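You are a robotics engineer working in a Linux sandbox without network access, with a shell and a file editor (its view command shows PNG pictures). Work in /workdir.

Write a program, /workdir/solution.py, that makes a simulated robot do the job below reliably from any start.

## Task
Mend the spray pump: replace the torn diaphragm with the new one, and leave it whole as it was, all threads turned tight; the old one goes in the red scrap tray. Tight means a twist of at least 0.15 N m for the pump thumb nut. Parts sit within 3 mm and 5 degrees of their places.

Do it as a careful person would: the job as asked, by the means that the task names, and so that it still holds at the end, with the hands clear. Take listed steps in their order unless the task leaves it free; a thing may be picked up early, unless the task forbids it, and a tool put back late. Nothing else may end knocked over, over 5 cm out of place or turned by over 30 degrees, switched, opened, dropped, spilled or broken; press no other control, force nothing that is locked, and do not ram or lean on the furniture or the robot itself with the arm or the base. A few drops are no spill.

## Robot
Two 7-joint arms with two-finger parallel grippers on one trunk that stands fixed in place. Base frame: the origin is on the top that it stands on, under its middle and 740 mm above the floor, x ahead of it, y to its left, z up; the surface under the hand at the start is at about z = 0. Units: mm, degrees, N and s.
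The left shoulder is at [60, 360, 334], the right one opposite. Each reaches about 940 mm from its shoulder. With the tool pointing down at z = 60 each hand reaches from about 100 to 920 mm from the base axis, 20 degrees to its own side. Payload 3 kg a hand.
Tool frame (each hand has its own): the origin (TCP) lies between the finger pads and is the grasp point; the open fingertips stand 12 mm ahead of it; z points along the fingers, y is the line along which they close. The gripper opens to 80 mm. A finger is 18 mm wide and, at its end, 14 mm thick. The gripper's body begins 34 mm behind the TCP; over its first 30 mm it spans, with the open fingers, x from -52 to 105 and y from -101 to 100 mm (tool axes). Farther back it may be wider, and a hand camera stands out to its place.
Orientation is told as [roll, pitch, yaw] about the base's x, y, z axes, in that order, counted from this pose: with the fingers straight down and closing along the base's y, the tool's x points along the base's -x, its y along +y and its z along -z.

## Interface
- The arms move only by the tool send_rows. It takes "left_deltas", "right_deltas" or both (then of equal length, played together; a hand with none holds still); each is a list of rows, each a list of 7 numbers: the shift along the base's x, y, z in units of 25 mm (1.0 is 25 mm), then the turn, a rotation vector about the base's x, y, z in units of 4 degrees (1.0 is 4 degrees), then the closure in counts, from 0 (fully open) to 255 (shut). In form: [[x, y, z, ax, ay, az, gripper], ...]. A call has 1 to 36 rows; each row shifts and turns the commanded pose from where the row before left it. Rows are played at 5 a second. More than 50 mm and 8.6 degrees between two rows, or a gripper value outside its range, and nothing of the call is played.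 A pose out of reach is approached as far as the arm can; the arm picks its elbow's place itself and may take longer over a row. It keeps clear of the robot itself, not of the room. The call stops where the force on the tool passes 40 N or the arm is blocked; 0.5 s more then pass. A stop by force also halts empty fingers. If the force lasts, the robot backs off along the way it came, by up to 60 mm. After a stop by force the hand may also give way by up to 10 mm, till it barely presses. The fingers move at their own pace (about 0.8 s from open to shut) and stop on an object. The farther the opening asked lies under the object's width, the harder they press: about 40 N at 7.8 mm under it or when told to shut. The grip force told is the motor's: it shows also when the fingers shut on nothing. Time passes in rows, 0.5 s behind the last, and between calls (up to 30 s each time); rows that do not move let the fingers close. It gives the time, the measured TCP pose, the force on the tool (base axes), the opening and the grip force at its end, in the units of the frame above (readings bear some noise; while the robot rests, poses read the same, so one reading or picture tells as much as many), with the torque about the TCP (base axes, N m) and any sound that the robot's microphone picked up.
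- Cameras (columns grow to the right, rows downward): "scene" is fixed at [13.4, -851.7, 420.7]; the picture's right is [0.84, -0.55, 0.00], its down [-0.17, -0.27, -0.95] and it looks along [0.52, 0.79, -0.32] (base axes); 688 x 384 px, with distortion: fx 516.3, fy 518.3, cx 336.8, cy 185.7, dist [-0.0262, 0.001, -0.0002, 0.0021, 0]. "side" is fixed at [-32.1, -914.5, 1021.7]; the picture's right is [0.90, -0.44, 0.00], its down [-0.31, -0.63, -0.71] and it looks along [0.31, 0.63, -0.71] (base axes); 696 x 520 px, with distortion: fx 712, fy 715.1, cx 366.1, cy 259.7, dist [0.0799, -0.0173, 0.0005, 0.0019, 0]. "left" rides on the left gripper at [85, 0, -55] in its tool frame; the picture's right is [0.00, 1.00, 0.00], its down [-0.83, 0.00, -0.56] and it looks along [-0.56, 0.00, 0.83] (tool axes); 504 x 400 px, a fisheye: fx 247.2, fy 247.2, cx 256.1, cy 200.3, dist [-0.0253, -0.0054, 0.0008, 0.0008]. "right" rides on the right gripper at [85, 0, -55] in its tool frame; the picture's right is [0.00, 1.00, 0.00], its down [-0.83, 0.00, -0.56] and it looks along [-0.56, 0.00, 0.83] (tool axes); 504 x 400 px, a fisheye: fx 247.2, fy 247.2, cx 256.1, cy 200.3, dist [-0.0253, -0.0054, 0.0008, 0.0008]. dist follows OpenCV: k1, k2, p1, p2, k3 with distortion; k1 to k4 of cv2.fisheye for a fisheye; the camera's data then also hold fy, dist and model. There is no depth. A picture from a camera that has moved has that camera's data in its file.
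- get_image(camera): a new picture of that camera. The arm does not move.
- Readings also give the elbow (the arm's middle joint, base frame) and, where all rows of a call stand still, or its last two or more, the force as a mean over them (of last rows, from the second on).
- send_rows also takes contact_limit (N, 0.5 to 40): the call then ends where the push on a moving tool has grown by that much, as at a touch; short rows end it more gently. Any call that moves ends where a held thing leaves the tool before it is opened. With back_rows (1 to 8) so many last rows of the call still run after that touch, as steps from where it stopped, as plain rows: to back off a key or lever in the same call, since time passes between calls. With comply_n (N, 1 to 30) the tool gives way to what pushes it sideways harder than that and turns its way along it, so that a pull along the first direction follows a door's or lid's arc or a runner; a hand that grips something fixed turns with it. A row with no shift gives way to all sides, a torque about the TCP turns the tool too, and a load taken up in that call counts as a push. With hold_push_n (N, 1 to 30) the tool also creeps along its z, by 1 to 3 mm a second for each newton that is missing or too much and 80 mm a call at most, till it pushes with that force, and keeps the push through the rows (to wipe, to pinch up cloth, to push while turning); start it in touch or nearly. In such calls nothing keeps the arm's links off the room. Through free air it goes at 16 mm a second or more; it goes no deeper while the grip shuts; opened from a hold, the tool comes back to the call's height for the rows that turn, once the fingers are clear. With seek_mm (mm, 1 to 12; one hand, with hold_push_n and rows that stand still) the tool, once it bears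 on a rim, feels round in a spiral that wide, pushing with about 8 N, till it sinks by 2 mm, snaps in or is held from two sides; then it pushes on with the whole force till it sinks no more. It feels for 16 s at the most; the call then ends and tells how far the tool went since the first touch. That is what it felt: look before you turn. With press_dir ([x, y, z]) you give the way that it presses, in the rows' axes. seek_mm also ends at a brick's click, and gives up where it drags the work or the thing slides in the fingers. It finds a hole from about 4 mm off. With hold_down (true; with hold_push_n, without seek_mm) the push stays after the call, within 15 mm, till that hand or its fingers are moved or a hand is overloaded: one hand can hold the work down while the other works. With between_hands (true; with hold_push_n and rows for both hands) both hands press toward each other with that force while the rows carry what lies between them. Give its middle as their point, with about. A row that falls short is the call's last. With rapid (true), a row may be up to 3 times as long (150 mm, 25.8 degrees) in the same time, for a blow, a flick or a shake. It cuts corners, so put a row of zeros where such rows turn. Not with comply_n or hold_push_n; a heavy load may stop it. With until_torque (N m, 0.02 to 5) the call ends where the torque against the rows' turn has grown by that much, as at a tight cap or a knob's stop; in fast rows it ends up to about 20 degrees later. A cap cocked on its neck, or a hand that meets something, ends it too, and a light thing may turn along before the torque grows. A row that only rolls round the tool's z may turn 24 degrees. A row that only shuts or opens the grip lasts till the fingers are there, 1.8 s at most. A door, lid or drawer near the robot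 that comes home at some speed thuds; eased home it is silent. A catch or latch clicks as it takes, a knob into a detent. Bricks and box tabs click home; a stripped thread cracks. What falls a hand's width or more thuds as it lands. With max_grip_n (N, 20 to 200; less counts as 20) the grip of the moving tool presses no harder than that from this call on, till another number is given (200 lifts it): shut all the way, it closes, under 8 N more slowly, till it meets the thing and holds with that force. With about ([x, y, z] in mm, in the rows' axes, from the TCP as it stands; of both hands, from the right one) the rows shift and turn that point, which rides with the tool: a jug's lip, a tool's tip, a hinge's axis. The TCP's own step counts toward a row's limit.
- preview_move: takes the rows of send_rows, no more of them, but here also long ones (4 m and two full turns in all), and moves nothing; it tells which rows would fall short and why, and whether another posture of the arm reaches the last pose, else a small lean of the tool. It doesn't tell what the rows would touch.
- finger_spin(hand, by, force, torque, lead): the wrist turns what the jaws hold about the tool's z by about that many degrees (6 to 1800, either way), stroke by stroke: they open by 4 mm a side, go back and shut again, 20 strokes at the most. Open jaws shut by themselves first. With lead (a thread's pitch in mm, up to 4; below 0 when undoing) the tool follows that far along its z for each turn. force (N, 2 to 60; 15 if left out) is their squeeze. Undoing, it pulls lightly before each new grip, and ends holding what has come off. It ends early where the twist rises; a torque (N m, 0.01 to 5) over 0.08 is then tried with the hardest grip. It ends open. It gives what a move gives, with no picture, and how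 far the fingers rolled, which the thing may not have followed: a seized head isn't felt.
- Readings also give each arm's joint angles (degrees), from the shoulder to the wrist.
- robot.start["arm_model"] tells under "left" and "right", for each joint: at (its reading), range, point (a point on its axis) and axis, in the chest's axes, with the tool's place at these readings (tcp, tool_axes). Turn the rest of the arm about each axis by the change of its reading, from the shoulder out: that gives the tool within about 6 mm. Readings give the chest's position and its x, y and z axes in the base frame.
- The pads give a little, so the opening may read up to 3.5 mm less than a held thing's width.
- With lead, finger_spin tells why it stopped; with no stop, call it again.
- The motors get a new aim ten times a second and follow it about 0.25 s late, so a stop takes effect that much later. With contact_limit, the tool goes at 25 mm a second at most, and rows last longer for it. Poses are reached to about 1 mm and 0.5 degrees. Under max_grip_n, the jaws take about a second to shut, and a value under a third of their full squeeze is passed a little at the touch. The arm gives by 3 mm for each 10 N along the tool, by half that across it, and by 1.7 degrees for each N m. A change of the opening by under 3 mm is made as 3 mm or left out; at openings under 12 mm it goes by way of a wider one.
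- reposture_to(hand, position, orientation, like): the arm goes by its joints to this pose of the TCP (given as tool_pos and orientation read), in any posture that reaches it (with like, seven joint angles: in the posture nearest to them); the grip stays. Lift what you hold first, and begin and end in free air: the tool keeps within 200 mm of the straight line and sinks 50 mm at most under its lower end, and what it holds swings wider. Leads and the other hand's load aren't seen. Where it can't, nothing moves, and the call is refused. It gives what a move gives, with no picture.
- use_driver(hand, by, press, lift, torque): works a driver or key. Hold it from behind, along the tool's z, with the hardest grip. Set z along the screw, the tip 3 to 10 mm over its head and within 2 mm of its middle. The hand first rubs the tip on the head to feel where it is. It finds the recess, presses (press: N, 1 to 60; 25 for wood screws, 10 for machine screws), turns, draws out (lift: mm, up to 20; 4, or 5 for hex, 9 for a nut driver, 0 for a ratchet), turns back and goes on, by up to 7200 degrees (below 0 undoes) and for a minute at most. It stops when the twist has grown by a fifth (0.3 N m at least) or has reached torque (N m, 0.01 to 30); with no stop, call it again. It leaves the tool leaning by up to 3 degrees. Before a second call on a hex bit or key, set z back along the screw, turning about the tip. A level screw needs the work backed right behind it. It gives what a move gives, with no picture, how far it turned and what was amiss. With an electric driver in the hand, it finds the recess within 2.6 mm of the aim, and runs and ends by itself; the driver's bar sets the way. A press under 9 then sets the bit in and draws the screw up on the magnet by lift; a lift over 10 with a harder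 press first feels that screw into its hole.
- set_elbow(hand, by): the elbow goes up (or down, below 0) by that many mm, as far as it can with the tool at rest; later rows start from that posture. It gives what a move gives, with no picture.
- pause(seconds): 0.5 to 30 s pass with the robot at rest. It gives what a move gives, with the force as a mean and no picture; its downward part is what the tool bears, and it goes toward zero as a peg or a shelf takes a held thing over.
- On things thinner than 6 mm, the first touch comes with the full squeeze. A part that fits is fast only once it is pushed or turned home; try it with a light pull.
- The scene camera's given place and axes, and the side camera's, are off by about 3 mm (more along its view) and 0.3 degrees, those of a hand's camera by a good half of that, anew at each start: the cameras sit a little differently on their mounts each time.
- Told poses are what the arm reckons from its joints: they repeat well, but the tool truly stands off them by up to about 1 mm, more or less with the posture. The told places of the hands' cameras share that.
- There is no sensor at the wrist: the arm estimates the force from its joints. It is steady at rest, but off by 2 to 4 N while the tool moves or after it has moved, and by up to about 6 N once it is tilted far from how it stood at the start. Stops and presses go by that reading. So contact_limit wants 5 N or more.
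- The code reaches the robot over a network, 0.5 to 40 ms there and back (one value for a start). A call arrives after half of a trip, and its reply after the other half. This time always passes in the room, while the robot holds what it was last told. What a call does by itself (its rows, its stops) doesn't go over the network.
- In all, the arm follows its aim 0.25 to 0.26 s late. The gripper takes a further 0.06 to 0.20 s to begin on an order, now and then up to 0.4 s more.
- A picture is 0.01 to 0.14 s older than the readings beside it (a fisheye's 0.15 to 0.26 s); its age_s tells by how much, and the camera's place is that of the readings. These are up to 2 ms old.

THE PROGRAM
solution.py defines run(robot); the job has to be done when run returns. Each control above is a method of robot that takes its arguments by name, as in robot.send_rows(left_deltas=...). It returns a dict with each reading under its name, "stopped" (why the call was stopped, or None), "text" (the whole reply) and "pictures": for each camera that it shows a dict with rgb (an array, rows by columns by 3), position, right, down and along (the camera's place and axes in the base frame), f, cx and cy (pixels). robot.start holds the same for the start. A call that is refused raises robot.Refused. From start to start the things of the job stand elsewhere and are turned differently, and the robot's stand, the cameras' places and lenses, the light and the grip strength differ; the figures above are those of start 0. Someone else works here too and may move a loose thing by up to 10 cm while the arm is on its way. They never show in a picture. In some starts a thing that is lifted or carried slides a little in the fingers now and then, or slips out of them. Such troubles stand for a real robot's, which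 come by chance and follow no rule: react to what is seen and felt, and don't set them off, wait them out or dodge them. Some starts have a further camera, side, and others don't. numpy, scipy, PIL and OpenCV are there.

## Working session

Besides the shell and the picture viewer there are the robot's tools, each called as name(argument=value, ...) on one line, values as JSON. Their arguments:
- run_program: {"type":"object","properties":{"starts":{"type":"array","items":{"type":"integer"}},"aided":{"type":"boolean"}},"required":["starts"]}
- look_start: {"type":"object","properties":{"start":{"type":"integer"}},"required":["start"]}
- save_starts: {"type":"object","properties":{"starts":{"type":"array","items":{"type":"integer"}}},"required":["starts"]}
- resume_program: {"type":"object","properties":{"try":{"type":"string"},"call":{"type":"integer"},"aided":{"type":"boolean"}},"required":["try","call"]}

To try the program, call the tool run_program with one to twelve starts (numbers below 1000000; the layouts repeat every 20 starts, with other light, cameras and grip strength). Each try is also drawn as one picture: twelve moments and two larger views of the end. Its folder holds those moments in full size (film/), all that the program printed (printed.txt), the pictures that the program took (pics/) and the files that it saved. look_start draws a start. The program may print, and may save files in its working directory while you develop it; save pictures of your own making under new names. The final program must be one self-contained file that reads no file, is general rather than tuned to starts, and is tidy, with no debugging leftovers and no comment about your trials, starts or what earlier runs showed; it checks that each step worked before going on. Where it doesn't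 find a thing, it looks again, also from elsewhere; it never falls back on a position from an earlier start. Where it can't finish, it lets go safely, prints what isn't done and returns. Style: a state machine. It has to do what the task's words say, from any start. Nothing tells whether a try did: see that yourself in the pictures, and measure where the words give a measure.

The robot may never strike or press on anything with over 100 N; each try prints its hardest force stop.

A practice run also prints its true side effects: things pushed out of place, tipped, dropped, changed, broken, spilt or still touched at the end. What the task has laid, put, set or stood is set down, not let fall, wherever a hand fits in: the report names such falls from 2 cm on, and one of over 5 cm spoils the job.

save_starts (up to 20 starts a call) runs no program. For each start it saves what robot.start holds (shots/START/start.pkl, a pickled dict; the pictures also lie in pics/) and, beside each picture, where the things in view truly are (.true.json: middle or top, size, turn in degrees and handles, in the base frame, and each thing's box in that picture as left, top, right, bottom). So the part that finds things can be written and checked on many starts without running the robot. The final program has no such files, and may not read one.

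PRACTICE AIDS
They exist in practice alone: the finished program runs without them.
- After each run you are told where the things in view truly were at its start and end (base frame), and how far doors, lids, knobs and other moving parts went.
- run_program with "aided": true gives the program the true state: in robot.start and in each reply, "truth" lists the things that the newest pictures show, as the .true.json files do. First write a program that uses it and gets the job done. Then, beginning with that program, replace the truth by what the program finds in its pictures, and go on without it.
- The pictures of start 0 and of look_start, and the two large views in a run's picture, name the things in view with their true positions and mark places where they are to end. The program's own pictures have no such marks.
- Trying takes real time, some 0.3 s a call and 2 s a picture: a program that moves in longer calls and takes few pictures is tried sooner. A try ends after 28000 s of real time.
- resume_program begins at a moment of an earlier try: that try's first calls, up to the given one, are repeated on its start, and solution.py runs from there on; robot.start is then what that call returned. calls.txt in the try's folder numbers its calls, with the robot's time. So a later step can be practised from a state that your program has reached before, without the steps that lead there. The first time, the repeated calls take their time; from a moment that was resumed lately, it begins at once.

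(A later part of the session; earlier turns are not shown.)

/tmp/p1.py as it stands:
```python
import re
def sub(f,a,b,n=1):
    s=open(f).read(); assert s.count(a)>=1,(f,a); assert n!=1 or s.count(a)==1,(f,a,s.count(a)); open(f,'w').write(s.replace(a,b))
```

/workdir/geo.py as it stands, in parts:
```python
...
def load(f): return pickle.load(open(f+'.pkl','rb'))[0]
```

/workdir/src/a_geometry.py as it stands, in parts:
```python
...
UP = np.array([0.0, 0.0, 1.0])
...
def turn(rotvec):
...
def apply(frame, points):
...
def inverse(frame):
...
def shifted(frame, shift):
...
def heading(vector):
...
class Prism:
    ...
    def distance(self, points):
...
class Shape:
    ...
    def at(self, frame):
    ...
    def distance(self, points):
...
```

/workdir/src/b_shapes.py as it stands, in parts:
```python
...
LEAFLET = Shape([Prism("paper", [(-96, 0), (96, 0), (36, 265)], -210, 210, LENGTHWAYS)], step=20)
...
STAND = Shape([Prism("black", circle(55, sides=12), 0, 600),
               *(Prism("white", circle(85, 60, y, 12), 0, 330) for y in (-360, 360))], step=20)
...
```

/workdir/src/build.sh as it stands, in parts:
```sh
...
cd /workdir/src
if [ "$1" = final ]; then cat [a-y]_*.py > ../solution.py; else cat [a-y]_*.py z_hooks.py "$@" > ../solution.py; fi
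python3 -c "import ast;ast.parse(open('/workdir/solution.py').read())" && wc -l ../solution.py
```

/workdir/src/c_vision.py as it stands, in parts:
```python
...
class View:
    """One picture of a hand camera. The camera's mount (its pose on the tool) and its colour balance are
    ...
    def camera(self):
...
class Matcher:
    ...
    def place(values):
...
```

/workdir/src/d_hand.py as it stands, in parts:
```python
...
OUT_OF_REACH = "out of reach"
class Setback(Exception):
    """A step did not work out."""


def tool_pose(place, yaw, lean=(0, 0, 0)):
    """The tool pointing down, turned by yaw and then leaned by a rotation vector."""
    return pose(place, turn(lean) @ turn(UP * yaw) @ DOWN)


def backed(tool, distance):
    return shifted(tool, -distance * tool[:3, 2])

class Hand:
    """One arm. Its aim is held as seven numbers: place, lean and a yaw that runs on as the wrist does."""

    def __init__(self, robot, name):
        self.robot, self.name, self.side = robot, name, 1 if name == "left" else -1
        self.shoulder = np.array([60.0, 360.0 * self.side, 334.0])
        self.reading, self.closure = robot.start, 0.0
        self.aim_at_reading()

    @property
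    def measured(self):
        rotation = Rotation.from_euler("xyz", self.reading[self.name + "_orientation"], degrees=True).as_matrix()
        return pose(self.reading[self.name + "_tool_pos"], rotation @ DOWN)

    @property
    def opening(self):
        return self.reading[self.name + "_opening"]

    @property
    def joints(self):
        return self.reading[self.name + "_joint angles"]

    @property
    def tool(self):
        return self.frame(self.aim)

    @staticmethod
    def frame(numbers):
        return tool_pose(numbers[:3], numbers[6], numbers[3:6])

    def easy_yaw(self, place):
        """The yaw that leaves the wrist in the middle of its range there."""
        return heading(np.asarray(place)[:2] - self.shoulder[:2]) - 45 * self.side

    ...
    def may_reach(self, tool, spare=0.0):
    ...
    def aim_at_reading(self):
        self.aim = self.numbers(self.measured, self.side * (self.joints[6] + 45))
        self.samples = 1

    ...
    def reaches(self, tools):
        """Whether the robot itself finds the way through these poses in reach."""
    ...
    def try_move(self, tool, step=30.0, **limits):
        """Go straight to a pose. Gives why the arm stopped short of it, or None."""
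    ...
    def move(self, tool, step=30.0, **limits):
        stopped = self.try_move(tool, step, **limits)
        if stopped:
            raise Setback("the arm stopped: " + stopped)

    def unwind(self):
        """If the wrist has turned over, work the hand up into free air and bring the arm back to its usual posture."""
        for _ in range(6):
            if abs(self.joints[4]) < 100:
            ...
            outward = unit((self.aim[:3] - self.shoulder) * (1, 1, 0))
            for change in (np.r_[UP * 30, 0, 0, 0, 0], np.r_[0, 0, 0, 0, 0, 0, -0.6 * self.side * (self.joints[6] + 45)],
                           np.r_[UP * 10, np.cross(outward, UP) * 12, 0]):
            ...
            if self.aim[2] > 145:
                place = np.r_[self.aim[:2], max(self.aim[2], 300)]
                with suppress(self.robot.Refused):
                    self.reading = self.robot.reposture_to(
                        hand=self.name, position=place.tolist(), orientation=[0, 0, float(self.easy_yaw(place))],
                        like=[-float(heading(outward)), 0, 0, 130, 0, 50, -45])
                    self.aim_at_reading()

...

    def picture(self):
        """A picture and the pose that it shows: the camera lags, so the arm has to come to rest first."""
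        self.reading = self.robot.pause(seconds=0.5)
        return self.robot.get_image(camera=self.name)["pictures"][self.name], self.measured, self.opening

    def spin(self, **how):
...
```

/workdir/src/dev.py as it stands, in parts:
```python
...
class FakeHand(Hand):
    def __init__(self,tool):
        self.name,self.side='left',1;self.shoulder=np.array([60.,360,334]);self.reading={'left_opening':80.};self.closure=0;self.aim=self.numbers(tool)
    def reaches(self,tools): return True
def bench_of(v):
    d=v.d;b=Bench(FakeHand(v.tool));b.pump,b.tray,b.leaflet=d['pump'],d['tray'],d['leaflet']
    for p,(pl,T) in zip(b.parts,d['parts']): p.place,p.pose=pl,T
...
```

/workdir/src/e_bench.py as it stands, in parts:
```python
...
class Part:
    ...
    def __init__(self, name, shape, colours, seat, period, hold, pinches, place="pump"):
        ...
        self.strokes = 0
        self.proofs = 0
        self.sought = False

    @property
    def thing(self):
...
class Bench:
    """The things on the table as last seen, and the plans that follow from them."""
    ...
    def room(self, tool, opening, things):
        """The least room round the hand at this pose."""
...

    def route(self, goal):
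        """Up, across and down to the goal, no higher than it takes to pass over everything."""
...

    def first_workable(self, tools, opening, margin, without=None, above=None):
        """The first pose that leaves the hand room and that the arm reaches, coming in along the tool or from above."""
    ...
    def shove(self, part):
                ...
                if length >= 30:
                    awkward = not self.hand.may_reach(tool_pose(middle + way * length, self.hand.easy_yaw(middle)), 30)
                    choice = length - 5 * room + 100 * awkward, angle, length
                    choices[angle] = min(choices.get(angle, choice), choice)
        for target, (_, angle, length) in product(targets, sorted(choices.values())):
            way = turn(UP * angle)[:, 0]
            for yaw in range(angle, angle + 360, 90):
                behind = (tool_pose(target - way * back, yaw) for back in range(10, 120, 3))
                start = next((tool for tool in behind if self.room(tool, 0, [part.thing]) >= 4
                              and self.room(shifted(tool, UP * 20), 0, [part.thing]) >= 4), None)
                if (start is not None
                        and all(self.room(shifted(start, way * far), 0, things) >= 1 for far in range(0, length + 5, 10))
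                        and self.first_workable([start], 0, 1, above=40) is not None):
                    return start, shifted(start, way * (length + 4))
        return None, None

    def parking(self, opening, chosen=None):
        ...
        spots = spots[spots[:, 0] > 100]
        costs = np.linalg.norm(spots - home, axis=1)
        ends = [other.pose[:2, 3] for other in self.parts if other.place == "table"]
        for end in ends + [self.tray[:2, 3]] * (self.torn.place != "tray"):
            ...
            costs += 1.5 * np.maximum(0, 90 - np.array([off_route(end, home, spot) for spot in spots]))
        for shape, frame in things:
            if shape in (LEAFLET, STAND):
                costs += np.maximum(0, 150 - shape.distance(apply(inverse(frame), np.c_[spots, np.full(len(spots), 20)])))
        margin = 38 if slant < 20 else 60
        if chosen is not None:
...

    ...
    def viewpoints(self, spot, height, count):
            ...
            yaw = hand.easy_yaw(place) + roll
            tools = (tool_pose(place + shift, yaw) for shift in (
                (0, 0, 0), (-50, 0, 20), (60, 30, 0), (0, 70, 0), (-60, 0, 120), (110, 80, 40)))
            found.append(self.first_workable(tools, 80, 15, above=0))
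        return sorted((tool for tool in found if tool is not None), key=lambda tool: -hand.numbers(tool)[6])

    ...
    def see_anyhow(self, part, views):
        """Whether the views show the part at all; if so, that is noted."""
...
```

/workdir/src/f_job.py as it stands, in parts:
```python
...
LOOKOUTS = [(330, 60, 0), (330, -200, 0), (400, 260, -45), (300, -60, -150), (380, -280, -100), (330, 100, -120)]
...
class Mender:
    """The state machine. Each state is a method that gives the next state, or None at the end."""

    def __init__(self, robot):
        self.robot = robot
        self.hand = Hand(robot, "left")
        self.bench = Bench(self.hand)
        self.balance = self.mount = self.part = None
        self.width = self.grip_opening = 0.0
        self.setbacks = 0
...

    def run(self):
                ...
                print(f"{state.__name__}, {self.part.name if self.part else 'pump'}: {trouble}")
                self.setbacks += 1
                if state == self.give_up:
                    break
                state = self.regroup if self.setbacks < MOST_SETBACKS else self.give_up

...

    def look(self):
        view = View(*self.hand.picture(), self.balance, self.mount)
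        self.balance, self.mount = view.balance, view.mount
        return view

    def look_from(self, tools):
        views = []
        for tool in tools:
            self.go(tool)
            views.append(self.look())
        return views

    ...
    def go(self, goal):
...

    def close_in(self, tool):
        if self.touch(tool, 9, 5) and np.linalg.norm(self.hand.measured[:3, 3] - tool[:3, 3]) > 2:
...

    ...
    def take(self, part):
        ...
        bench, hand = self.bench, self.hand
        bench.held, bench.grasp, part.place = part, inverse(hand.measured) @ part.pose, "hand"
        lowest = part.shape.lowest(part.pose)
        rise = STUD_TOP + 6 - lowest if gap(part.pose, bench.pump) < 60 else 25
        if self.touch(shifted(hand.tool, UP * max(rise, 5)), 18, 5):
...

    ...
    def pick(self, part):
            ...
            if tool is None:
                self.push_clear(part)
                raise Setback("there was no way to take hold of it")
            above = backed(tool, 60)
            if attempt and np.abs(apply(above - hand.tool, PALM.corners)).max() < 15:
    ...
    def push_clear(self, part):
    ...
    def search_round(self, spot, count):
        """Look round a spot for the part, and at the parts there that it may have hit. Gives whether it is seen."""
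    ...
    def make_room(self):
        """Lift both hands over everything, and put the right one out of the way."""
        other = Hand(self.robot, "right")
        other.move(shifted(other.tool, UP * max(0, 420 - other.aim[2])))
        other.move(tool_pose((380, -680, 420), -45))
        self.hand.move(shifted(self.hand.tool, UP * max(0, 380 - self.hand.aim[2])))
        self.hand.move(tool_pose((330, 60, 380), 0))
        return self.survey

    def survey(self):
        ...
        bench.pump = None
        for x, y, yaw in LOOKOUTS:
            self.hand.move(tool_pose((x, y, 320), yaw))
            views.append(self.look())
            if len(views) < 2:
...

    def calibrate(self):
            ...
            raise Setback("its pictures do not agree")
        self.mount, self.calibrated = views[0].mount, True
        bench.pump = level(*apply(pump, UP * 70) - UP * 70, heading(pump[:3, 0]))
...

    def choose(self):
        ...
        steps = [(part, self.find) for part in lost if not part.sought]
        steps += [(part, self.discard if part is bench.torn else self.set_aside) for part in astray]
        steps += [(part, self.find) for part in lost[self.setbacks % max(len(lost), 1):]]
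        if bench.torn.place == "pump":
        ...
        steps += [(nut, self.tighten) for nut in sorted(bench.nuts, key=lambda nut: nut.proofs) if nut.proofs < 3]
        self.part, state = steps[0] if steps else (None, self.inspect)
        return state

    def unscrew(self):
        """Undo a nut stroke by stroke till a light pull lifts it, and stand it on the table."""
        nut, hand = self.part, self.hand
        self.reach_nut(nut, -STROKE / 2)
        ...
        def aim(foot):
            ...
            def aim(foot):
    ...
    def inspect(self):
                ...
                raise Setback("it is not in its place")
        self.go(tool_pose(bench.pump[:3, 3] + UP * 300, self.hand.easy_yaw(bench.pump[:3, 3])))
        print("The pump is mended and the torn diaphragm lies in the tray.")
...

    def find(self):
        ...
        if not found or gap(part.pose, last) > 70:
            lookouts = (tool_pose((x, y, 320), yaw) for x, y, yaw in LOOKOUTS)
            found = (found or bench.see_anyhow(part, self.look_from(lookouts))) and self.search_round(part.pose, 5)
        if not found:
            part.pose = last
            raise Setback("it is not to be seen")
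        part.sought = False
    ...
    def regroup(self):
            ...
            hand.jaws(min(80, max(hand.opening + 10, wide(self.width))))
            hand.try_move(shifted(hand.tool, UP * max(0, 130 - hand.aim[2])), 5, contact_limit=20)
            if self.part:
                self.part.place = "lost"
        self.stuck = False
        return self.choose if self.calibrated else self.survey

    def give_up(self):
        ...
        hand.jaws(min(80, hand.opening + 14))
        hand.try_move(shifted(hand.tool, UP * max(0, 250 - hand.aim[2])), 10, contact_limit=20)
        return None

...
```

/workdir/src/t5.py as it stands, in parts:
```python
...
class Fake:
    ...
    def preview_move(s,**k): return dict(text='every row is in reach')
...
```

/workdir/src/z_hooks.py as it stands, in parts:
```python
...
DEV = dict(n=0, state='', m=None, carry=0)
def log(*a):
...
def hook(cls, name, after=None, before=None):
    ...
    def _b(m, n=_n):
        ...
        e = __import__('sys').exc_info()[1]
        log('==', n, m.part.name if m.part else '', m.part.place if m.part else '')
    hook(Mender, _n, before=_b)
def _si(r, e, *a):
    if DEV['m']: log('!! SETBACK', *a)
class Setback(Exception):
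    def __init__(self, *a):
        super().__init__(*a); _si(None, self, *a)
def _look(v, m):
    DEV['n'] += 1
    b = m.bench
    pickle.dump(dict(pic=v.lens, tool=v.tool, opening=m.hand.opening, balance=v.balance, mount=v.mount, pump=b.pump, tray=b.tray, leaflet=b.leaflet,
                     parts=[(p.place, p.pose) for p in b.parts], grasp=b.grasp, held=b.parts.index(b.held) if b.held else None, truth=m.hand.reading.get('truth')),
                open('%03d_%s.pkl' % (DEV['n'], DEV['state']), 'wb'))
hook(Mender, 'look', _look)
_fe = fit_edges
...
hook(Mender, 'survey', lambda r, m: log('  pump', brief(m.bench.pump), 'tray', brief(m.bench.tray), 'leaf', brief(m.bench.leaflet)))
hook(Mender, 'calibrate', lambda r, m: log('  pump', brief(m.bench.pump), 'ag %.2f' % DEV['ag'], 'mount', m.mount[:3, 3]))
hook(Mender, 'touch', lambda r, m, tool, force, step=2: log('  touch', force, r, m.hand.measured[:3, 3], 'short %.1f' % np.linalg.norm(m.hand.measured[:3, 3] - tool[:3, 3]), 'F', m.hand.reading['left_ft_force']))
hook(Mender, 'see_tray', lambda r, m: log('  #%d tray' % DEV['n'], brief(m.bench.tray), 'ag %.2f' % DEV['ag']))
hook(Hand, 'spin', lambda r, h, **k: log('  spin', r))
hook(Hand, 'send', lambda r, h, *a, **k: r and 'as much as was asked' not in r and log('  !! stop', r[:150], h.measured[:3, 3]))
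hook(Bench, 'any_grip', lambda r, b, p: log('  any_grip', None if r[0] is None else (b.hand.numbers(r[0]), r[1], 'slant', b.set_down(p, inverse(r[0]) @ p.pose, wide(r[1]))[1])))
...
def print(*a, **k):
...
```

```bash
cd /workdir/runs; for s in 18 28 29 31; do echo "-- $s"; grep -m2 "no way" -B9 032_start$s/log.txt | grep -v see_seated | cut -c1-190; done
```

```text
-- 18
  515.4 !! SETBACK it slipped out of the fingers
  515.4 == regroup inlet thumb nut lost
  517.8 == find inlet thumb nut lost
  528.6   #58 see_anyhow inlet thumb nut True ag 0.91 astray [195.9 -84.6  10.5] yaw 87.5 tilt 90.6
  528.6   !! truth [([183.0, -86.0, 10.0], 93.0, 90), ([320.0, -10.0, 14.0], -35.0, 0)] | seen [182.4 -85.3  10.4] astray
  528.6 == set_aside inlet thumb nut astray
  528.6   any_grip None
  528.6   !! shove None
  528.6 !! SETBACK there was no way to take hold of it
  528.6 == regroup inlet thumb nut astray
  533.3 == find inlet thumb nut lost
  548.5   #61 see_anyhow inlet thumb nut True ag 0.36 astray [196.3 -84.7  10.3] yaw 92.7 tilt 89.9
  548.5   !! truth [([183.0, -86.0, 10.0], 93.0, 90), ([320.0, -10.0, 14.0], -35.0, 0)] | seen [182.9 -85.3  10.4] astray
  548.5 == set_aside inlet thumb nut astray
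  548.5   any_grip None
  548.5   !! shove None
  548.5 !! SETBACK there was no way to take hold of it
-- 28
  469.6   #51 see_level valve plate True ag 0.94 table [  79.9 -154.6    1.4] yaw -89.6 tilt 0.1
  469.6   #51 see_anyhow valve plate True ag 0.94 table [  79.9 -154.6    1.4] yaw -89.6 tilt 0.1
  469.6   !! truth [([80.0, -155.0, 6.0], -89.0, 0)] | seen [  79.9 -154.6    7.4] table
  469.6 == fit valve plate table
  469.6   any_grip None
  469.6   !! shove (array([ 130.1, -183.6,   19. ,    0. ,   -0. ,    0. , -120. ]), array([ 100.7, -166.6,   19. ]))
  484.6   touch 9 False [ 129.5 -184.    18.5] short 0.9 F [0.0, -0.3, -1.0]
  486.9   touch 10 False [ 100.9 -167.3   19.1] short 0.7 F [-0.4, -0.9, -0.7]
  489.2   touch 20 False [ 107.7 -170.5   59.1] short 0.2 F [0.2, -0.7, -1.7]
  489.2 !! SETBACK there was no way to take hold of it
  489.2 == regroup valve plate table
  493.8 == find valve plate lost
  500.7   #52 see_level valve plate True ag 0.94 table [  60.2 -145.1    0.1] yaw -101.1 tilt 0.0
  500.7   #52 see_anyhow valve plate True ag 0.94 table [  60.2 -145.1    0.1] yaw -101.1 tilt 0.0
  500.7   !! truth [([61.0, -145.0, 6.0], -101.0, 0)] | seen [  60.2 -145.1    6.1] table
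  500.7 == fit valve plate table
  500.7   any_grip None
  500.7   !! shove None
  500.7 !! SETBACK there was no way to take hold of it
-- 29
  131.9   #12 see_anyhow inlet thumb nut True ag 0.31 astray [ 110.2 -107.8   11.2] yaw -59.5 tilt 90.5
  131.9   !! truth [([122.0, -102.0, 10.0], -61.0, 90), ([230.0, -138.0, 76.0], -90.0, 0)] | seen [ 122.  -101.2   11.1] astray
  153.1   #17 see_anyhow inlet thumb nut True ag 0.23 astray [ 109.9 -107.9   10.7] yaw -60.7 tilt 90.0
  153.1   !! truth [([122.0, -102.0, 10.0], -61.0, 90), ([230.0, -138.0, 76.0], -90.0, 0)] | seen [ 121.7 -101.3   10.7] astray
  153.1 == set_aside inlet thumb nut astray
  153.1   any_grip None
  153.1   !! shove None
  153.1 !! SETBACK there was no way to take hold of it
  153.1 == regroup inlet thumb nut astray
  160.5 == find inlet thumb nut lost
  175.9   #20 see_anyhow inlet thumb nut True ag 0.32 astray [ 110.2 -107.8   11.4] yaw -60.2 tilt 90.8
  175.9   !! truth [([122.0, -102.0, 10.0], -61.0, 90), ([230.0, -138.0, 76.0], -90.0, 0)] | seen [ 122.  -101.2   11.2] astray
  175.9 == set_aside inlet thumb nut astray
  175.9   any_grip None
  175.9   !! shove None
  175.9 !! SETBACK there was no way to take hold of it
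-- 31
  266.3 !! SETBACK the arm stopped: out of reach
  266.3 == regroup outlet thumb nut astray
  272.6 == find outlet thumb nut lost
  287.4   #24 see_anyhow outlet thumb nut True ag 0.35 astray [ 106.9 -202.3   12. ] yaw -115.7 tilt 92.4
  287.4   !! truth [([320.0, -61.0, 14.0], 26.0, 0), ([95.0, -196.0, 10.0], -118.0, 90)] | seen [  94.9 -196.    11.4] astray
  287.4 == set_aside outlet thumb nut astray
  287.4   any_grip None
  287.4   !! shove None
  287.4 !! SETBACK there was no way to take hold of it
  287.4 == regroup outlet thumb nut astray
  293.5 == find outlet thumb nut lost
  307.6   #27 see_anyhow outlet thumb nut True ag 0.33 astray [ 106.8 -202.6   11.8] yaw 62.2 tilt 91.4
  307.6   !! truth [([320.0, -61.0, 14.0], 26.0, 0), ([95.0, -196.0, 10.0], -118.0, 90)] | seen [  94.9 -196.2   11.5] astray
  307.6 == set_aside outlet thumb nut astray
  307.6   any_grip None
  307.6   !! shove None
  307.6 !! SETBACK there was no way to take hold of it
```

```bash
cd /workdir; grep " 158\.[0-9] s" runs/032_start17/calls.txt; cat > solution.py <<'EOF'
def run(robot):
    r = robot.start
    print(r['left_joint angles'], r['left_elbow'], r['left_tool_pos'], r['left_orientation']); print(r['text'][-330:])
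    for d in ([0,0,2,0,0,0],[2,0,0,0,0,0],[2,0,2,0,0,0],[0,2,0,0,0,0],[0,0,2,0,0,8],[0,0,2,0,0,-8],[0,0,2,-1.2,2.3,0]):
        print(d, robot.preview_move(left_deltas=[d+[100]])['text'][:200])
    r = robot.set_elbow(hand='left', by=50)
    print(r['left_joint angles'], r['left_elbow']); print(robot.preview_move(left_deltas=[[0,0,2,0,0,0,100]])['text'][:200])
EOF
```

```text
123 158.4 s send_rows
```

resume_program(try="032_start17", call=123, aided=true)

```text
start 17: the program ran to its end; ended at 160 s after 9 calls; force stops 0; side effects: none; picture: runs/033_start17/film.png
truly, at the start (base frame, mm): new diaphragm middle [287.0, -358.0, 7.0], turned 44.0 degrees; valve plate middle [330.0, -200.0, 51.0], turned -90.0 degrees; pump head middle [336.0, -200.0, 67.0], turned -90.0 degrees; pump thumb nut middle [330.0, -162.0, 76.0], turned -90.0 degrees; pump thumb nut middle [330.0, -238.0, 76.0], turned -90.0 degrees; torn diaphragm middle [330.0, -200.0, 48.0], turned -90.0 degrees; red scrap tray top [350.0, 180.0, 4.0], turned -90.0 degrees; pump leaflet middle [639.0, -113.0, 133.0], turned -90.0 degrees; scrap tray middle [350.0, 180.0, 11.0], turned -90.0 degrees
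truly, at the end (base frame, mm): new diaphragm middle [287.0, -358.0, 7.0], turned 44.0 degrees; valve plate middle [330.0, -200.0, 51.0], turned -90.0 degrees; pump head middle [336.0, -200.0, 67.0], turned -90.0 degrees; pump thumb nut middle [225.0, -186.0, 14.0], turned 119.0 degrees; pump thumb nut middle [330.0, -238.0, 76.0], turned -90.0 degrees; torn diaphragm middle [330.0, -200.0, 49.0], turned -90.0 degrees; red scrap tray top [350.0, 180.0, 4.0], turned -90.0 degrees; scrap tray middle [350.0, 180.0, 11.0], turned -90.0 degrees; pump leaflet middle [639.0, -113.0, 133.0], turned -90.0 degrees
[41.2, 35.0, 35.1, 117.6, -44.9, 43.8, -45.5] [207.0, 168.6, 554.1] [216.0, -189.5, 75.6] [0.0, 10.1, -152.9]
orque: [-0.17, 0.07, -0.21]
right_opening: 80.0
right_grip_force: 0.2
right_joint angles: [-35.7, -19.3, -8.1, 125.9, -2.9, 73.5, 2.4]
right_elbow: [30.8, -353.0, 659.0]
left joints allow a turn about the tool's z of: [30.0, -170.0]
chest position: [0.1, 0.2, 334.0]
chest axes: [[1.0, 0.0, 0.0], [0.0, 1.0, 0.0], [0.0, 0.0, 1.0]]
[0, 0, 2, 0, 0, 0] left hand would fall short: row 1 (row 1: the arm would meet the other arm; short by 50.0 mm and 0.0 degrees; no clear posture reaches the last pose from here; it does with the tool turned by [-13.0, 
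[2, 0, 0, 0, 0, 0] every row is in reach
[2, 0, 2, 0, 0, 0] every row is in reach
[0, 2, 0, 0, 0, 0] every row is in reach
[0, 0, 2, 0, 0, 8] left hand would fall short: row 1 (row 1: the arm would meet the other arm; short by 50.0 mm and 32.0 degrees; no clear posture reaches the last pose from here; it does with the tool turned by [8.0, 1
[0, 0, 2, 0, 0, -8] every row is in reach
[0, 0, 2, -1.2, 2.3, 0] every row is in reach
[63.6, 29.5, 12.0, 119.1, -26.9, 37.5, -56.4] [144.9, 150.0, 568.8]
left hand would fall short: row 1 (row 1: the arm would meet the other arm; short by 49.0 mm and 0.0 degrees; no clear posture reaches the last pose from here; it does with the tool turned by [-13.0,
```

```bash
cd /workdir; python3 - <<'EOF'
import pickle,glob
s=pickle.load(open('/workdir/shots/0/start.pkl','rb'))
print(s['arm_model']['right'])
for k in range(20):
    s=pickle.load(open(f'/workdir/shots/{k}/start.pkl','rb')); print(k,s['left_tool_pos'],s['right_tool_pos'],s['right_joint angles'], s['chest position'])
EOF
cat src/t5.py
```

```text
{'at': [1.05, 0.1, -0.89, 121.7, -0.01, 58.21, 0.23], 'range': [[-164.0, 164.0], [-99.0, 99.0], [-164.0, 164.0], [6.0, 174.0], [-164.0, 164.0], [-33.0, 179.0], [-209.0, 119.0]], 'point': [[60.0, -360.0, 0.0], [60.0, -360.0, 0.0], [60.5, -360.0, 316.0], [143.0, -359.8, 315.9], [512.9, -358.7, 183.7], [512.9, -358.7, 183.7], [600.9, -358.5, 76.7]], 'axis': [[0.0, 0.0, 1.0], [-0.0184, 0.9998, 0.0], [0.0017, 0.0, 1.0], [-0.0029, 1.0, 0.0], [0.8499, 0.0024, -0.5269], [-0.003, 1.0, -0.0002], [-0.0002, -0.0002, -1.0]], 'slides': [False, False, False, False, False, False, False], 'tcp': [600.8, -358.5, -23.3], 'tool_axes': [[-1.0, 0.001, 0.0002], [0.001, 1.0, -0.0002], [-0.0002, -0.0002, -1.0]]}
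0 [624.1, 110.8, 323.3] [600.9, -358.7, 310.4] [1.1, 0.1, -0.9, 121.7, 0.0, 58.2, 0.2] [-0.2, 0.1, 334.0]
1 [554.2, 78.7, 327.4] [584.5, -345.0, 288.1] [0.4, -1.2, 1.2, 126.8, 0.0, 54.3, 1.7] [0.0, 0.1, 334.1]
2 [537.2, 287.3, 361.5] [536.1, -238.2, 320.6] [9.0, -8.8, 5.2, 130.3, 1.0, 58.4, 13.7] [-0.1, 0.0, 334.0]
3 [591.4, -110.2, 266.4] [411.5, -511.4, 340.1] [-24.4, -29.6, 1.1, 146.9, 0.6, 62.7, -23.8] [0.1, -0.1, 334.1]
4 [590.3, 39.6, 333.0] [457.8, -456.5, 346.7] [-13.6, -24.8, 0.0, 141.9, 0.0, 62.9, -13.6] [-0.0, -0.0, 334.0]
5 [653.9, 154.6, 360.5] [447.8, -356.3, 356.6] [1.3, -29.4, -0.7, 144.2, -0.5, 65.2, 1.0] [0.0, -0.1, 334.0]
6 [553.3, 86.2, 331.4] [540.4, -361.9, 289.1] [0.0, -8.5, -0.2, 135.1, -0.1, 53.5, -0.2] [0.0, -0.1, 334.0]
7 [576.1, 47.3, 310.2] [430.8, -374.7, 352.2] [-1.6, -32.5, -0.7, 147.2, -0.3, 65.4, -2.0] [0.2, 0.1, 334.1]
8 [555.4, -71.4, 269.0] [435.4, -467.8, 268.8] [-17.1, -22.7, 1.1, 152.4, 0.6, 50.3, -16.4] [-0.1, 0.1, 334.0]
9 [484.4, 28.9, 374.5] [473.5, -450.4, 335.6] [-12.3, -21.7, 0.0, 140.9, 0.0, 60.8, -12.2] [0.0, 0.1, 333.9]
10 [551.7, 94.5, 287.5] [518.2, -345.1, 365.0] [0.4, -16.8, 1.4, 132.0, 0.3, 64.8, 1.6] [-0.1, -0.1, 334.0]
11 [557.9, -48.2, 334.7] [453.5, -495.8, 319.9] [-19.6, -22.0, 0.5, 143.6, 0.2, 58.4, -19.2] [-0.0, 0.0, 334.0]
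12 [641.2, 8.5, 327.6] [531.1, -413.6, 312.9] [-7.2, -11.2, 0.7, 134.3, 0.2, 56.9, -6.6] [0.1, -0.1, 333.9]
13 [556.8, 49.6, 327.4] [390.5, -356.2, 318.4] [0.9, -39.2, -0.2, 156.9, -0.3, 62.3, 0.9] [-0.1, 0.1, 334.0]
14 [678.0, 155.9, 340.2] [565.2, -374.8, 364.0] [-0.6, -8.5, -1.0, 123.6, -0.2, 64.9, -1.6] [-0.1, 0.1, 334.0]
15 [591.8, 134.6, 338.2] [522.8, -344.3, 290.6] [1.7, -11.5, 0.2, 138.1, 0.1, 53.4, 1.9] [0.1, -0.0, 334.0]
16 [591.3, 6.7, 289.2] [551.8, -421.5, 328.3] [-8.0, -8.5, 0.8, 128.9, 0.1, 59.6, -7.3] [-0.1, -0.0, 333.8]
17 [561.5, -16.5, 326.6] [436.2, -510.5, 369.6] [-21.8, -26.7, 0.1, 140.1, 0.0, 66.6, -21.8] [0.1, 0.2, 334.0]
18 [639.3, 118.8, 268.4] [493.2, -342.2, 361.6] [1.5, -21.1, 0.8, 136.5, 0.2, 64.7, 2.1] [0.0, 0.0, 334.0]
19 [513.3, 216.6, 344.1] [500.3, -229.1, 276.2] [3.1, -11.3, 13.3, 139.9, 3.3, 51.2, 14.1] [-0.1, 0.1, 334.1]
from dev import *
import json,time
class Fake:
    class Refused(Exception): pass
    def __init__(s,st): s.start=st
    def preview_move(s,**k): return dict(text='every row is in reach')
ims=[]
for n in range(20):
    T={}
    for f in glob.glob('/workdir/shots/%d/pics/*.true.json'%n):
        d=json.load(open(f));d=d if isinstance(d,list) else d.get('things',d)
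        for t in d: T.setdefault(t['name'],t)
    g=lambda k:level(*T[k].get('centre',T[k].get('top'))[:2],0,T[k]['yaw'])
    h=Hand(Fake(pickle.load(open('/workdir/shots/%d/start.pkl'%n,'rb'))),'left');b=Bench(h)
    b.pump,b.tray,b.leaflet=g('valve plate'),g('red scrap tray'),g('pump leaflet');b.new.pose,b.new.place=g('new diaphragm'),'table'
    for p in b.parts[:-1]: p.pose=b.seat(p)
    h.aim=h.numbers(tool_pose(b.pump[:3,3]+UP*150,-90));t0=time.time();out=[len(b.viewpoints(b.pump[:3,3],140,5))]
    for p in b.parts[:5]:
        tool=b.usual_grip(p) if p not in b.nuts else tool_pose(apply(p.pose,p.hold),0)
        if tool is None: out.append('NOGRIP '+p.name);tool=tool_pose(apply(p.pose,p.hold),-90)
        b.held,b.grasp,p.place=p,inverse(tool)@p.pose,'hand'
        goal=b.parking(wide(p.width)) if p is not b.torn else b.tray_spot(wide(p.width))
        if goal is None: out.append('NONE');continue
        p.pose,p.place,b.held=goal@b.grasp,'table' if p is not b.torn else 'tray',None
    out.append(h.numbers(goal)[3:6].round())
    out+=[''.join('y' if b.usual_grip(p) is not None else 'N' for p in (b.new,b.valve,b.head,*b.nuts))]
    if b.usual_grip(b.new) is None: r=b.any_grip(b.new);out.append(None if r[0] is None else h.numbers(r[0]).round())
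    print(n,out,'%.1fs'%(time.time()-t0))
    im=np.full((300,470,3),200,np.uint8)
    for sh,F in [(STAND,np.eye(4))]+b.things():
        for pr in sh.solids:
            q=apply(F,pr.corners());cv2.fillConvexPoly(im,cv2.convexHull(np.c_[235-q[:,1]/2.1,300-q[:,0]/2.1].astype(np.int32)),dict(red=(0,0,255),black=(30,30,30),white=(255,255,255),blue=(255,100,0),brown=(0,70,120),paper=(180,230,230)).get(pr.colour,(130,110,100)))
    cv2.putText(im,str(n),(5,20),0,0.7,(0,0,0));ims.append(im)
sheet(ims,4)
```

View /workdir/start0/pics/000_side.png

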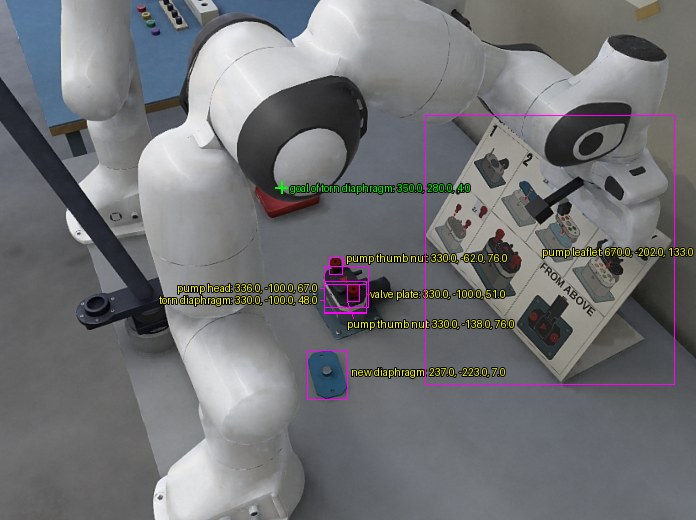

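```bash
cd /workdir/src; cp -r /workdir/src /tmp/src_onearm; cat > /tmp/e9.py <<'EOF'
exec(open('/tmp/p1.py').read())
# ---- hand
sub('d_hand.py', '''    """A step did not work out."""
''', '''    """A step did not work out."""


class Snag(Setback):
    """A setback that the other arm, coming from elsewhere, may be spared."""


def halted(why):
    return (Snag if why == OUT_OF_REACH else Setback)("the arm stopped: " + why)
''')
sub('d_hand.py', '''        self.reading, self.closure = robot.start, 0.0
''', '''        self.reading, self.closure = robot.start, 0.0
        self.balance = self.mount = None
''')
sub('d_hand.py', 'self.shoulder[:2]) - 45 * self.side', 'self.shoulder[:2]) - 45')
sub('d_hand.py', 'self.side * (self.joints[6] + 45))\n        self.samples', 'self.joints[6] + 45)\n        self.samples')
sub('d_hand.py', '-0.6 * self.side * (self.joints[6] + 45)', '-0.6 * (self.joints[6] + 45)')
sub('d_hand.py', 'like=[-float(heading(outward)),', 'like=[-self.side * float(heading(outward)),')
sub('d_hand.py', '''            raise Setback("the arm stopped: " + stopped)
''', '''            raise halted(stopped)

    def plumb(self, place):
        return tool_pose(place, self.easy_yaw(place))
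''')
sub('d_hand.py', '''    def picture(self):
        """A picture and the pose that it shows: the camera lags, so the arm has to come to rest first."""
        self.reading = self.robot.pause(seconds=0.5)
        return self.robot.get_image(camera=self.name)["pictures"][self.name], self.measured, self.opening
''', '''    def look(self):
        """A view from the hand's camera. The camera lags, so the arm has to come to rest first."""
        self.reading = self.robot.pause(seconds=0.5)
        picture = self.robot.get_image(camera=self.name)["pictures"][self.name]
        view = View(picture, self.measured, self.opening, self.balance, self.mount)
        self.balance, self.mount = view.balance, view.mount
        return view
''')
sub('d_hand.py', '''                place = np.r_[self.aim[:2], max(self.aim[2], 300)]
''', '''                place = np.r_[self.aim[:2], max(self.aim[2], 300)]
''')
# ---- bench
sub('e_bench.py', '''        self.proofs = 0
        self.sought = False
''', '''        self.proofs = 0
        self.snags = 0
        self.sought = False
''')
sub('e_bench.py', '''    def route(self, goal):''', '''    def awkwardness(self, spots):
        """How far these spots lie inside the zones round the robot and the leaflet where a hand has little freedom."""
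        total = sum(np.maximum(0, radius - np.linalg.norm(spots - centre, axis=1))
                    for centre, radius in (((0, 0), 290), ((60, 360), 330), ((60, -360), 330)))
        if self.leaflet is not None:
            points = apply(inverse(self.leaflet), np.c_[spots, np.full(len(spots), 20)])
            total += np.maximum(0, 150 - LEAFLET.distance(points))
        return total + np.maximum(0, np.linalg.norm(spots - (60, 360), axis=1) - 660)

    def route(self, goal):''')
sub('e_bench.py', '''                    awkward = not self.hand.may_reach(tool_pose(middle + way * length, self.hand.easy_yaw(middle)), 30)
                    choice = length - 5 * room + 100 * awkward, angle, length
''', '''                    choice = length - 5 * room + 2 * self.awkwardness((middle + way * length)[None, :2])[0], angle, length
''')
sub('e_bench.py', '''        for target, (_, angle, length) in product(targets, sorted(choices.values())):
            way = turn(UP * angle)[:, 0]
            for yaw in range(angle, angle + 360, 90):
                behind = (tool_pose(target - way * back, yaw) for back in range(10, 120, 3))
                start = next((tool for tool in behind if self.room(tool, 0, [part.thing]) >= 4
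                              and self.room(shifted(tool, UP * 20), 0, [part.thing]) >= 4), None)
                if (start is not None
                        and all(self.room(shifted(start, way * far), 0, things) >= 1 for far in range(0, length + 5, 10))
                        and self.first_workable([start], 0, 1, above=40) is not None):
                    return start, shifted(start, way * (length + 4))
        return None, None
''', '''        for lean, target, (_, angle, length) in product((0, 25, -25), targets, sorted(choices.values())):
            way = turn(UP * angle)[:, 0]
            for yaw in range(angle, angle + 360, 90):
                last = tool_pose(target + way * (length - shape.radius), yaw, way * lean)
                if not self.hand.may_reach(last) or self.room(last, 0, things) < 1:
                    continue
                behind = (tool_pose(target - way * back, yaw, way * lean) for back in range(10, 120, 3))
                start = next((tool for tool in behind if self.room(tool, 0, [part.thing]) >= 4
                              and self.room(shifted(tool, UP * 20), 0, [part.thing]) >= 4), None)
                if (start is not None
                        and all(self.room(shifted(start, way * far), 0, things) >= 1 for far in range(0, length + 5, 10))
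                        and self.first_workable([start], 0, 1, above=40) is not None):
                    return start, shifted(start, way * (length + 4))
        return None, None

    def sidestep(self):
        """A free pose beside the hand's own, as nearly toward the open table as may be."""
        hand, things = self.hand, self.things()
        ahead = heading((420, 0) - hand.aim[:2])
        tools = (shifted(hand.tool, 40 * turn(UP * (ahead + extra))[:, 0] + UP * rise)
                 for rise in (30, 0) for extra in (0, 45, -45, 90, -90))
        return next((tool for tool in tools if self.room(tool, hand.opening, things) > 2 and hand.reaches([tool])), None)
''')
sub('e_bench.py', '''        costs = np.linalg.norm(spots - home, axis=1)
''', '''        costs = np.linalg.norm(spots - home, axis=1) + 1.5 * self.awkwardness(spots)
''')
sub('e_bench.py', '''        for shape, frame in things:
            if shape in (LEAFLET, STAND):
                costs += np.maximum(0, 150 - shape.distance(apply(inverse(frame), np.c_[spots, np.full(len(spots), 20)])))
''', '')
sub('e_bench.py', '''            tools = (tool_pose(place + shift, yaw) for shift in (
                (0, 0, 0), (-50, 0, 20), (60, 30, 0), (0, 70, 0), (-60, 0, 120), (110, 80, 40)))
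''', '''            tools = (tool_pose(place + (x, y * hand.side, z), yaw) for x, y, z in (
                (0, 0, 0), (-50, 0, 20), (60, 30, 0), (0, 70, 0), (-60, 0, 120), (110, 80, 40)))
''')
# ---- job
sub('f_job.py', '''        self.hand = Hand(robot, "left")
        self.bench = Bench(self.hand)
        self.balance = self.mount = self.part = None
''', '''        self.left, self.right = Hand(robot, "left"), Hand(robot, "right")
        self.bench = Bench(self.left)
        self.part = None
''')
sub('f_job.py', '''        self.robot = robot
        self.left''', '''        self.left''')
sub('f_job.py', '''    """The state machine. Each state is a method that gives the next state, or None at the end."""
''', '''    """The state machine. Each state is a method that gives the next state, or None at the end.

    The left hand does the job; the right one fetches a part that the left cannot see or get at.
    """
''')
sub('f_job.py', '''                self.setbacks += 1
                if state''', '''                self.setbacks += 1
                if isinstance(trouble, Snag) and self.part and self.part.place != "pump":
                    self.part.snags += 1
                if state''')
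sub('f_job.py', '''    def look(self):
        view = View(*self.hand.picture(), self.balance, self.mount)
        self.balance, self.mount = view.balance, view.mount
        return view
''', '''    @property
    def hand(self):
        return self.bench.hand

    def use(self, hand):
        """Make this the working hand, after taking the other one out of its way."""
        other = self.hand
        if hand is not other:
            self.go(other.plumb((330, 60 * other.side, 380)))
            other.move(other.plumb((380, 680 * other.side, 420)))
            self.bench.hand = hand
            hand.move(hand.plumb((330, 60 * hand.side, 380)))

    def lookouts(self):
        return [tool_pose((x, y * self.hand.side, 320), yaw * self.hand.side) for x, y, yaw in LOOKOUTS]
''')
s = open('f_job.py').read().replace('self.look()', 'self.hand.look()'); open('f_job.py', 'w').write(s)
sub('f_job.py', '''            raise Setback("the arm stopped: " + stopped)
        return bool''', '''            raise halted(stopped)
        return bool''')
sub('f_job.py', '''                raise Setback("the arm stopped: " + stopped)''', '''                raise halted(stopped)''')
sub('f_job.py', '''part.place = part, inverse(hand.measured) @ part.pose, "hand"
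''', '''part.place = part, inverse(hand.measured) @ part.pose, "hand"
        part.snags = 0
''')
sub('f_job.py', '''                self.push_clear(part)
                raise Setback("there was no way to take hold of it")
''', '''                if part.snags:
                    self.push_clear(part)
                raise Snag("there was no way to take hold of it")
''')
sub('f_job.py', '''        other = Hand(self.robot, "right")
        other.move(shifted(other.tool, UP * max(0, 420 - other.aim[2])))
        other.move(tool_pose((380, -680, 420), -45))
        self.hand.move(shifted(self.hand.tool, UP * max(0, 380 - self.hand.aim[2])))
        self.hand.move(tool_pose((330, 60, 380), 0))
''', '''        for hand, place in ((self.right, (380, -680, 420)), (self.left, (330, 60, 380))):
            hand.move(shifted(hand.tool, UP * max(0, place[2] - hand.aim[2])))
            hand.move(hand.plumb(place))
''')
sub('f_job.py', '''        for x, y, yaw in LOOKOUTS:
            self.hand.move(tool_pose((x, y, 320), yaw))
''', '''        for tool in self.lookouts():
            self.hand.move(tool)
''')
sub('f_job.py', 'self.mount, self.calibrated = views', 'self.hand.mount, self.calibrated = views')
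sub('f_job.py', '''        steps += [(part, self.discard if part is bench.torn else self.set_aside) for part in astray]
''', '''        steps += [(part, self.discard if part is bench.torn and not part.snags % 2 else self.set_aside)
                  for part in astray]
        steps += [(part, self.set_aside) for part in bench.parts if part.place == "table" and part.snags % 2]
''')
sub('f_job.py', '''        self.part, state = steps[0] if steps else (None, self.inspect)
        return state
''', '''        part, state = steps[0] if steps else (None, self.inspect)
        self.part = None
        self.use(self.right if part and part.snags % 2 and part.place != "pump" else self.left)
        self.part = part
        return state
''')
sub('f_job.py', '''self.go(tool_pose(bench.pump[:3, 3] + UP * 300, self.hand.easy_yaw(bench.pump[:3, 3])))''', '''self.go(self.hand.plumb(bench.pump[:3, 3] + UP * 300))''')
sub('f_job.py', '''            lookouts = (tool_pose((x, y, 320), yaw) for x, y, yaw in LOOKOUTS)
            found = (found or bench.see_anyhow(part, self.look_from(lookouts))) and self.search_round(part.pose, 5)
''', '''            found = found or bench.see_anyhow(part, self.look_from(self.lookouts()))
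            found = found and self.search_round(part.pose, 5)
''')
sub('f_job.py', 'raise Setback("it is not to be seen")', 'raise Snag("it is not to be seen")')
sub('f_job.py', '''            hand.try_move(shifted(hand.tool, UP * max(0, 130 - hand.aim[2])), 5, contact_limit=20)
            if self.part:
                self.part.place = "lost"
''', '''            if self.part:
                self.part.place = "lost"
            self.rise(130)
''')
sub('f_job.py', '''        hand.try_move(shifted(hand.tool, UP * max(0, 250 - hand.aim[2])), 10, contact_limit=20)
''', '''        self.rise(250)
''')
sub('f_job.py', '''    def close_in(self, tool):''', '''    def rise(self, height):
        """Lift the empty hand, stepping aside where the arm cannot go straight up."""
        hand = self.hand
        for _ in range(4):
            if hand.try_move(shifted(hand.tool, UP * max(0, height - hand.aim[2])), 5, contact_limit=20) != OUT_OF_REACH:
                return
            aside = self.bench.sidestep()
            if aside is not None:
                hand.try_move(aside, 5, contact_limit=20)

    def close_in(self, tool):''')
# ---- hooks
sub('z_hooks.py', '''def _look(v, m):
    DEV['n'] += 1
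''', '''def _look(v, h):
    m = DEV['m']
    DEV['n'] += 1
''')
sub('z_hooks.py', "hook(Mender, 'look', _look)", "hook(Hand, 'look', _look)")
sub('z_hooks.py', "dict(pic=v.lens,", "dict(hand=h.name, pic=v.lens,")
sub('z_hooks.py', "m.mount[:3, 3]", "m.hand.mount[:3, 3]")
sub('z_hooks.py', "m.hand.reading['left_ft_force']", "m.hand.reading[m.hand.name + '_ft_force']")
sub('z_hooks.py', "log('==', n, m.part.name if m.part else '', m.part.place if m.part else '')", "log('==', n, m.part.name if m.part else '', m.part.place if m.part else '', '!! RIGHT' * (m.hand.name == 'right'))")
sub('z_hooks.py', '''class Setback(Exception):
    def __init__(self, *a):
        super().__init__(*a); _si(None, self, *a)
''', '''def _sinit(self, *a):
    Exception.__init__(self, *a); _si(None, self, *a)
Setback.__init__ = _sinit
''')
sub('z_hooks.py', "log('  !! stop', r[:150], h.measured[:3, 3])", "log('  !! stop', r[:150], h.measured[:3, 3], re.findall(r'\\(row \\d+: ([^;]*)', h.reading['text'])[:1], h.joints)")
sub('x_drop.txt', "m.robot.get_image", "m.hand.robot.get_image")
sub('dev.py', '''    def __init__(self,tool):
        self.name,self.side='left',1;self.shoulder=np.array([60.,360,334]);self.reading={'left_opening':80.}''', '''    def __init__(self,tool,name='left'):
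        self.name,self.side=name,1 if name=='left' else -1;self.shoulder=np.array([60.,360*self.side,334]);self.reading={name+'_opening':80.}''')
sub('dev.py', "FakeHand(v.tool)", "FakeHand(v.tool,d.get('hand','left'))")
EOF
python3 /tmp/e9.py && ./build.sh x_drop.txt && python3 t5.py
```

```text
1874 ../solution.py
0 [5, array([ 0., -0.,  0.]), 'yyyyy'] 2.1s
1 [5, array([ 0., -0.,  0.]), 'yyyyy'] 2.2s
2 [5, array([ 0., -0.,  0.]), 'yyyyy'] 1.5s
3 [5, array([10., 15., -0.]), 'yyyyy'] 4.6s
4 [5, array([ 0., -0.,  0.]), 'yyyyy'] 2.7s
5 [5, array([ 0., -0.,  0.]), 'yyyyy'] 2.0s
6 [5, array([ 0., -0.,  0.]), 'yyyyy'] 1.8s
7 [5, array([ 7., 17., -0.]), 'yyyyy'] 1.8s
8 [5, array([ 0., -0.,  0.]), 'Nyyyy', array([ 247., -438.,   19.,  -13.,    7.,    0., -120.])] 1.8s
9 [5, array([ 7., 17., -0.]), 'yyyyy'] 1.5s
10 [5, array([ 0., -0.,  0.]), 'yyyyy'] 1.9s
11 [5, array([10., 15., -0.]), 'yyyyy'] 1.5s
12 [5, array([ 7., 17., -0.]), 'Nyyyy', array([ 206., -278.,   19.,   -4.,    4.,    0., -135.])] 2.0s
13 [5, array([ 0., -0.,  0.]), 'Nyyyy', array([ 166., -234.,   19.,   -9.,    5.,    0., -120.])] 2.2s
14 [5, array([ 7., 17., -0.]), 'yyyyy'] 3.5s
15 [5, array([ 7., 17., -0.]), 'yyyyy'] 1.6s
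16 [5, array([ 0., -0.,  0.]), 'yyyyy'] 2.8s
17 [5, array([ 0., -0.,  0.]), 'yyyyy'] 1.7s
18 [5, array([ 7., 17., -0.]), 'yyyyy'] 2.5s
19 [5, array([ 1., 12., -0.]), 'yyyyy'] 1.4s
```

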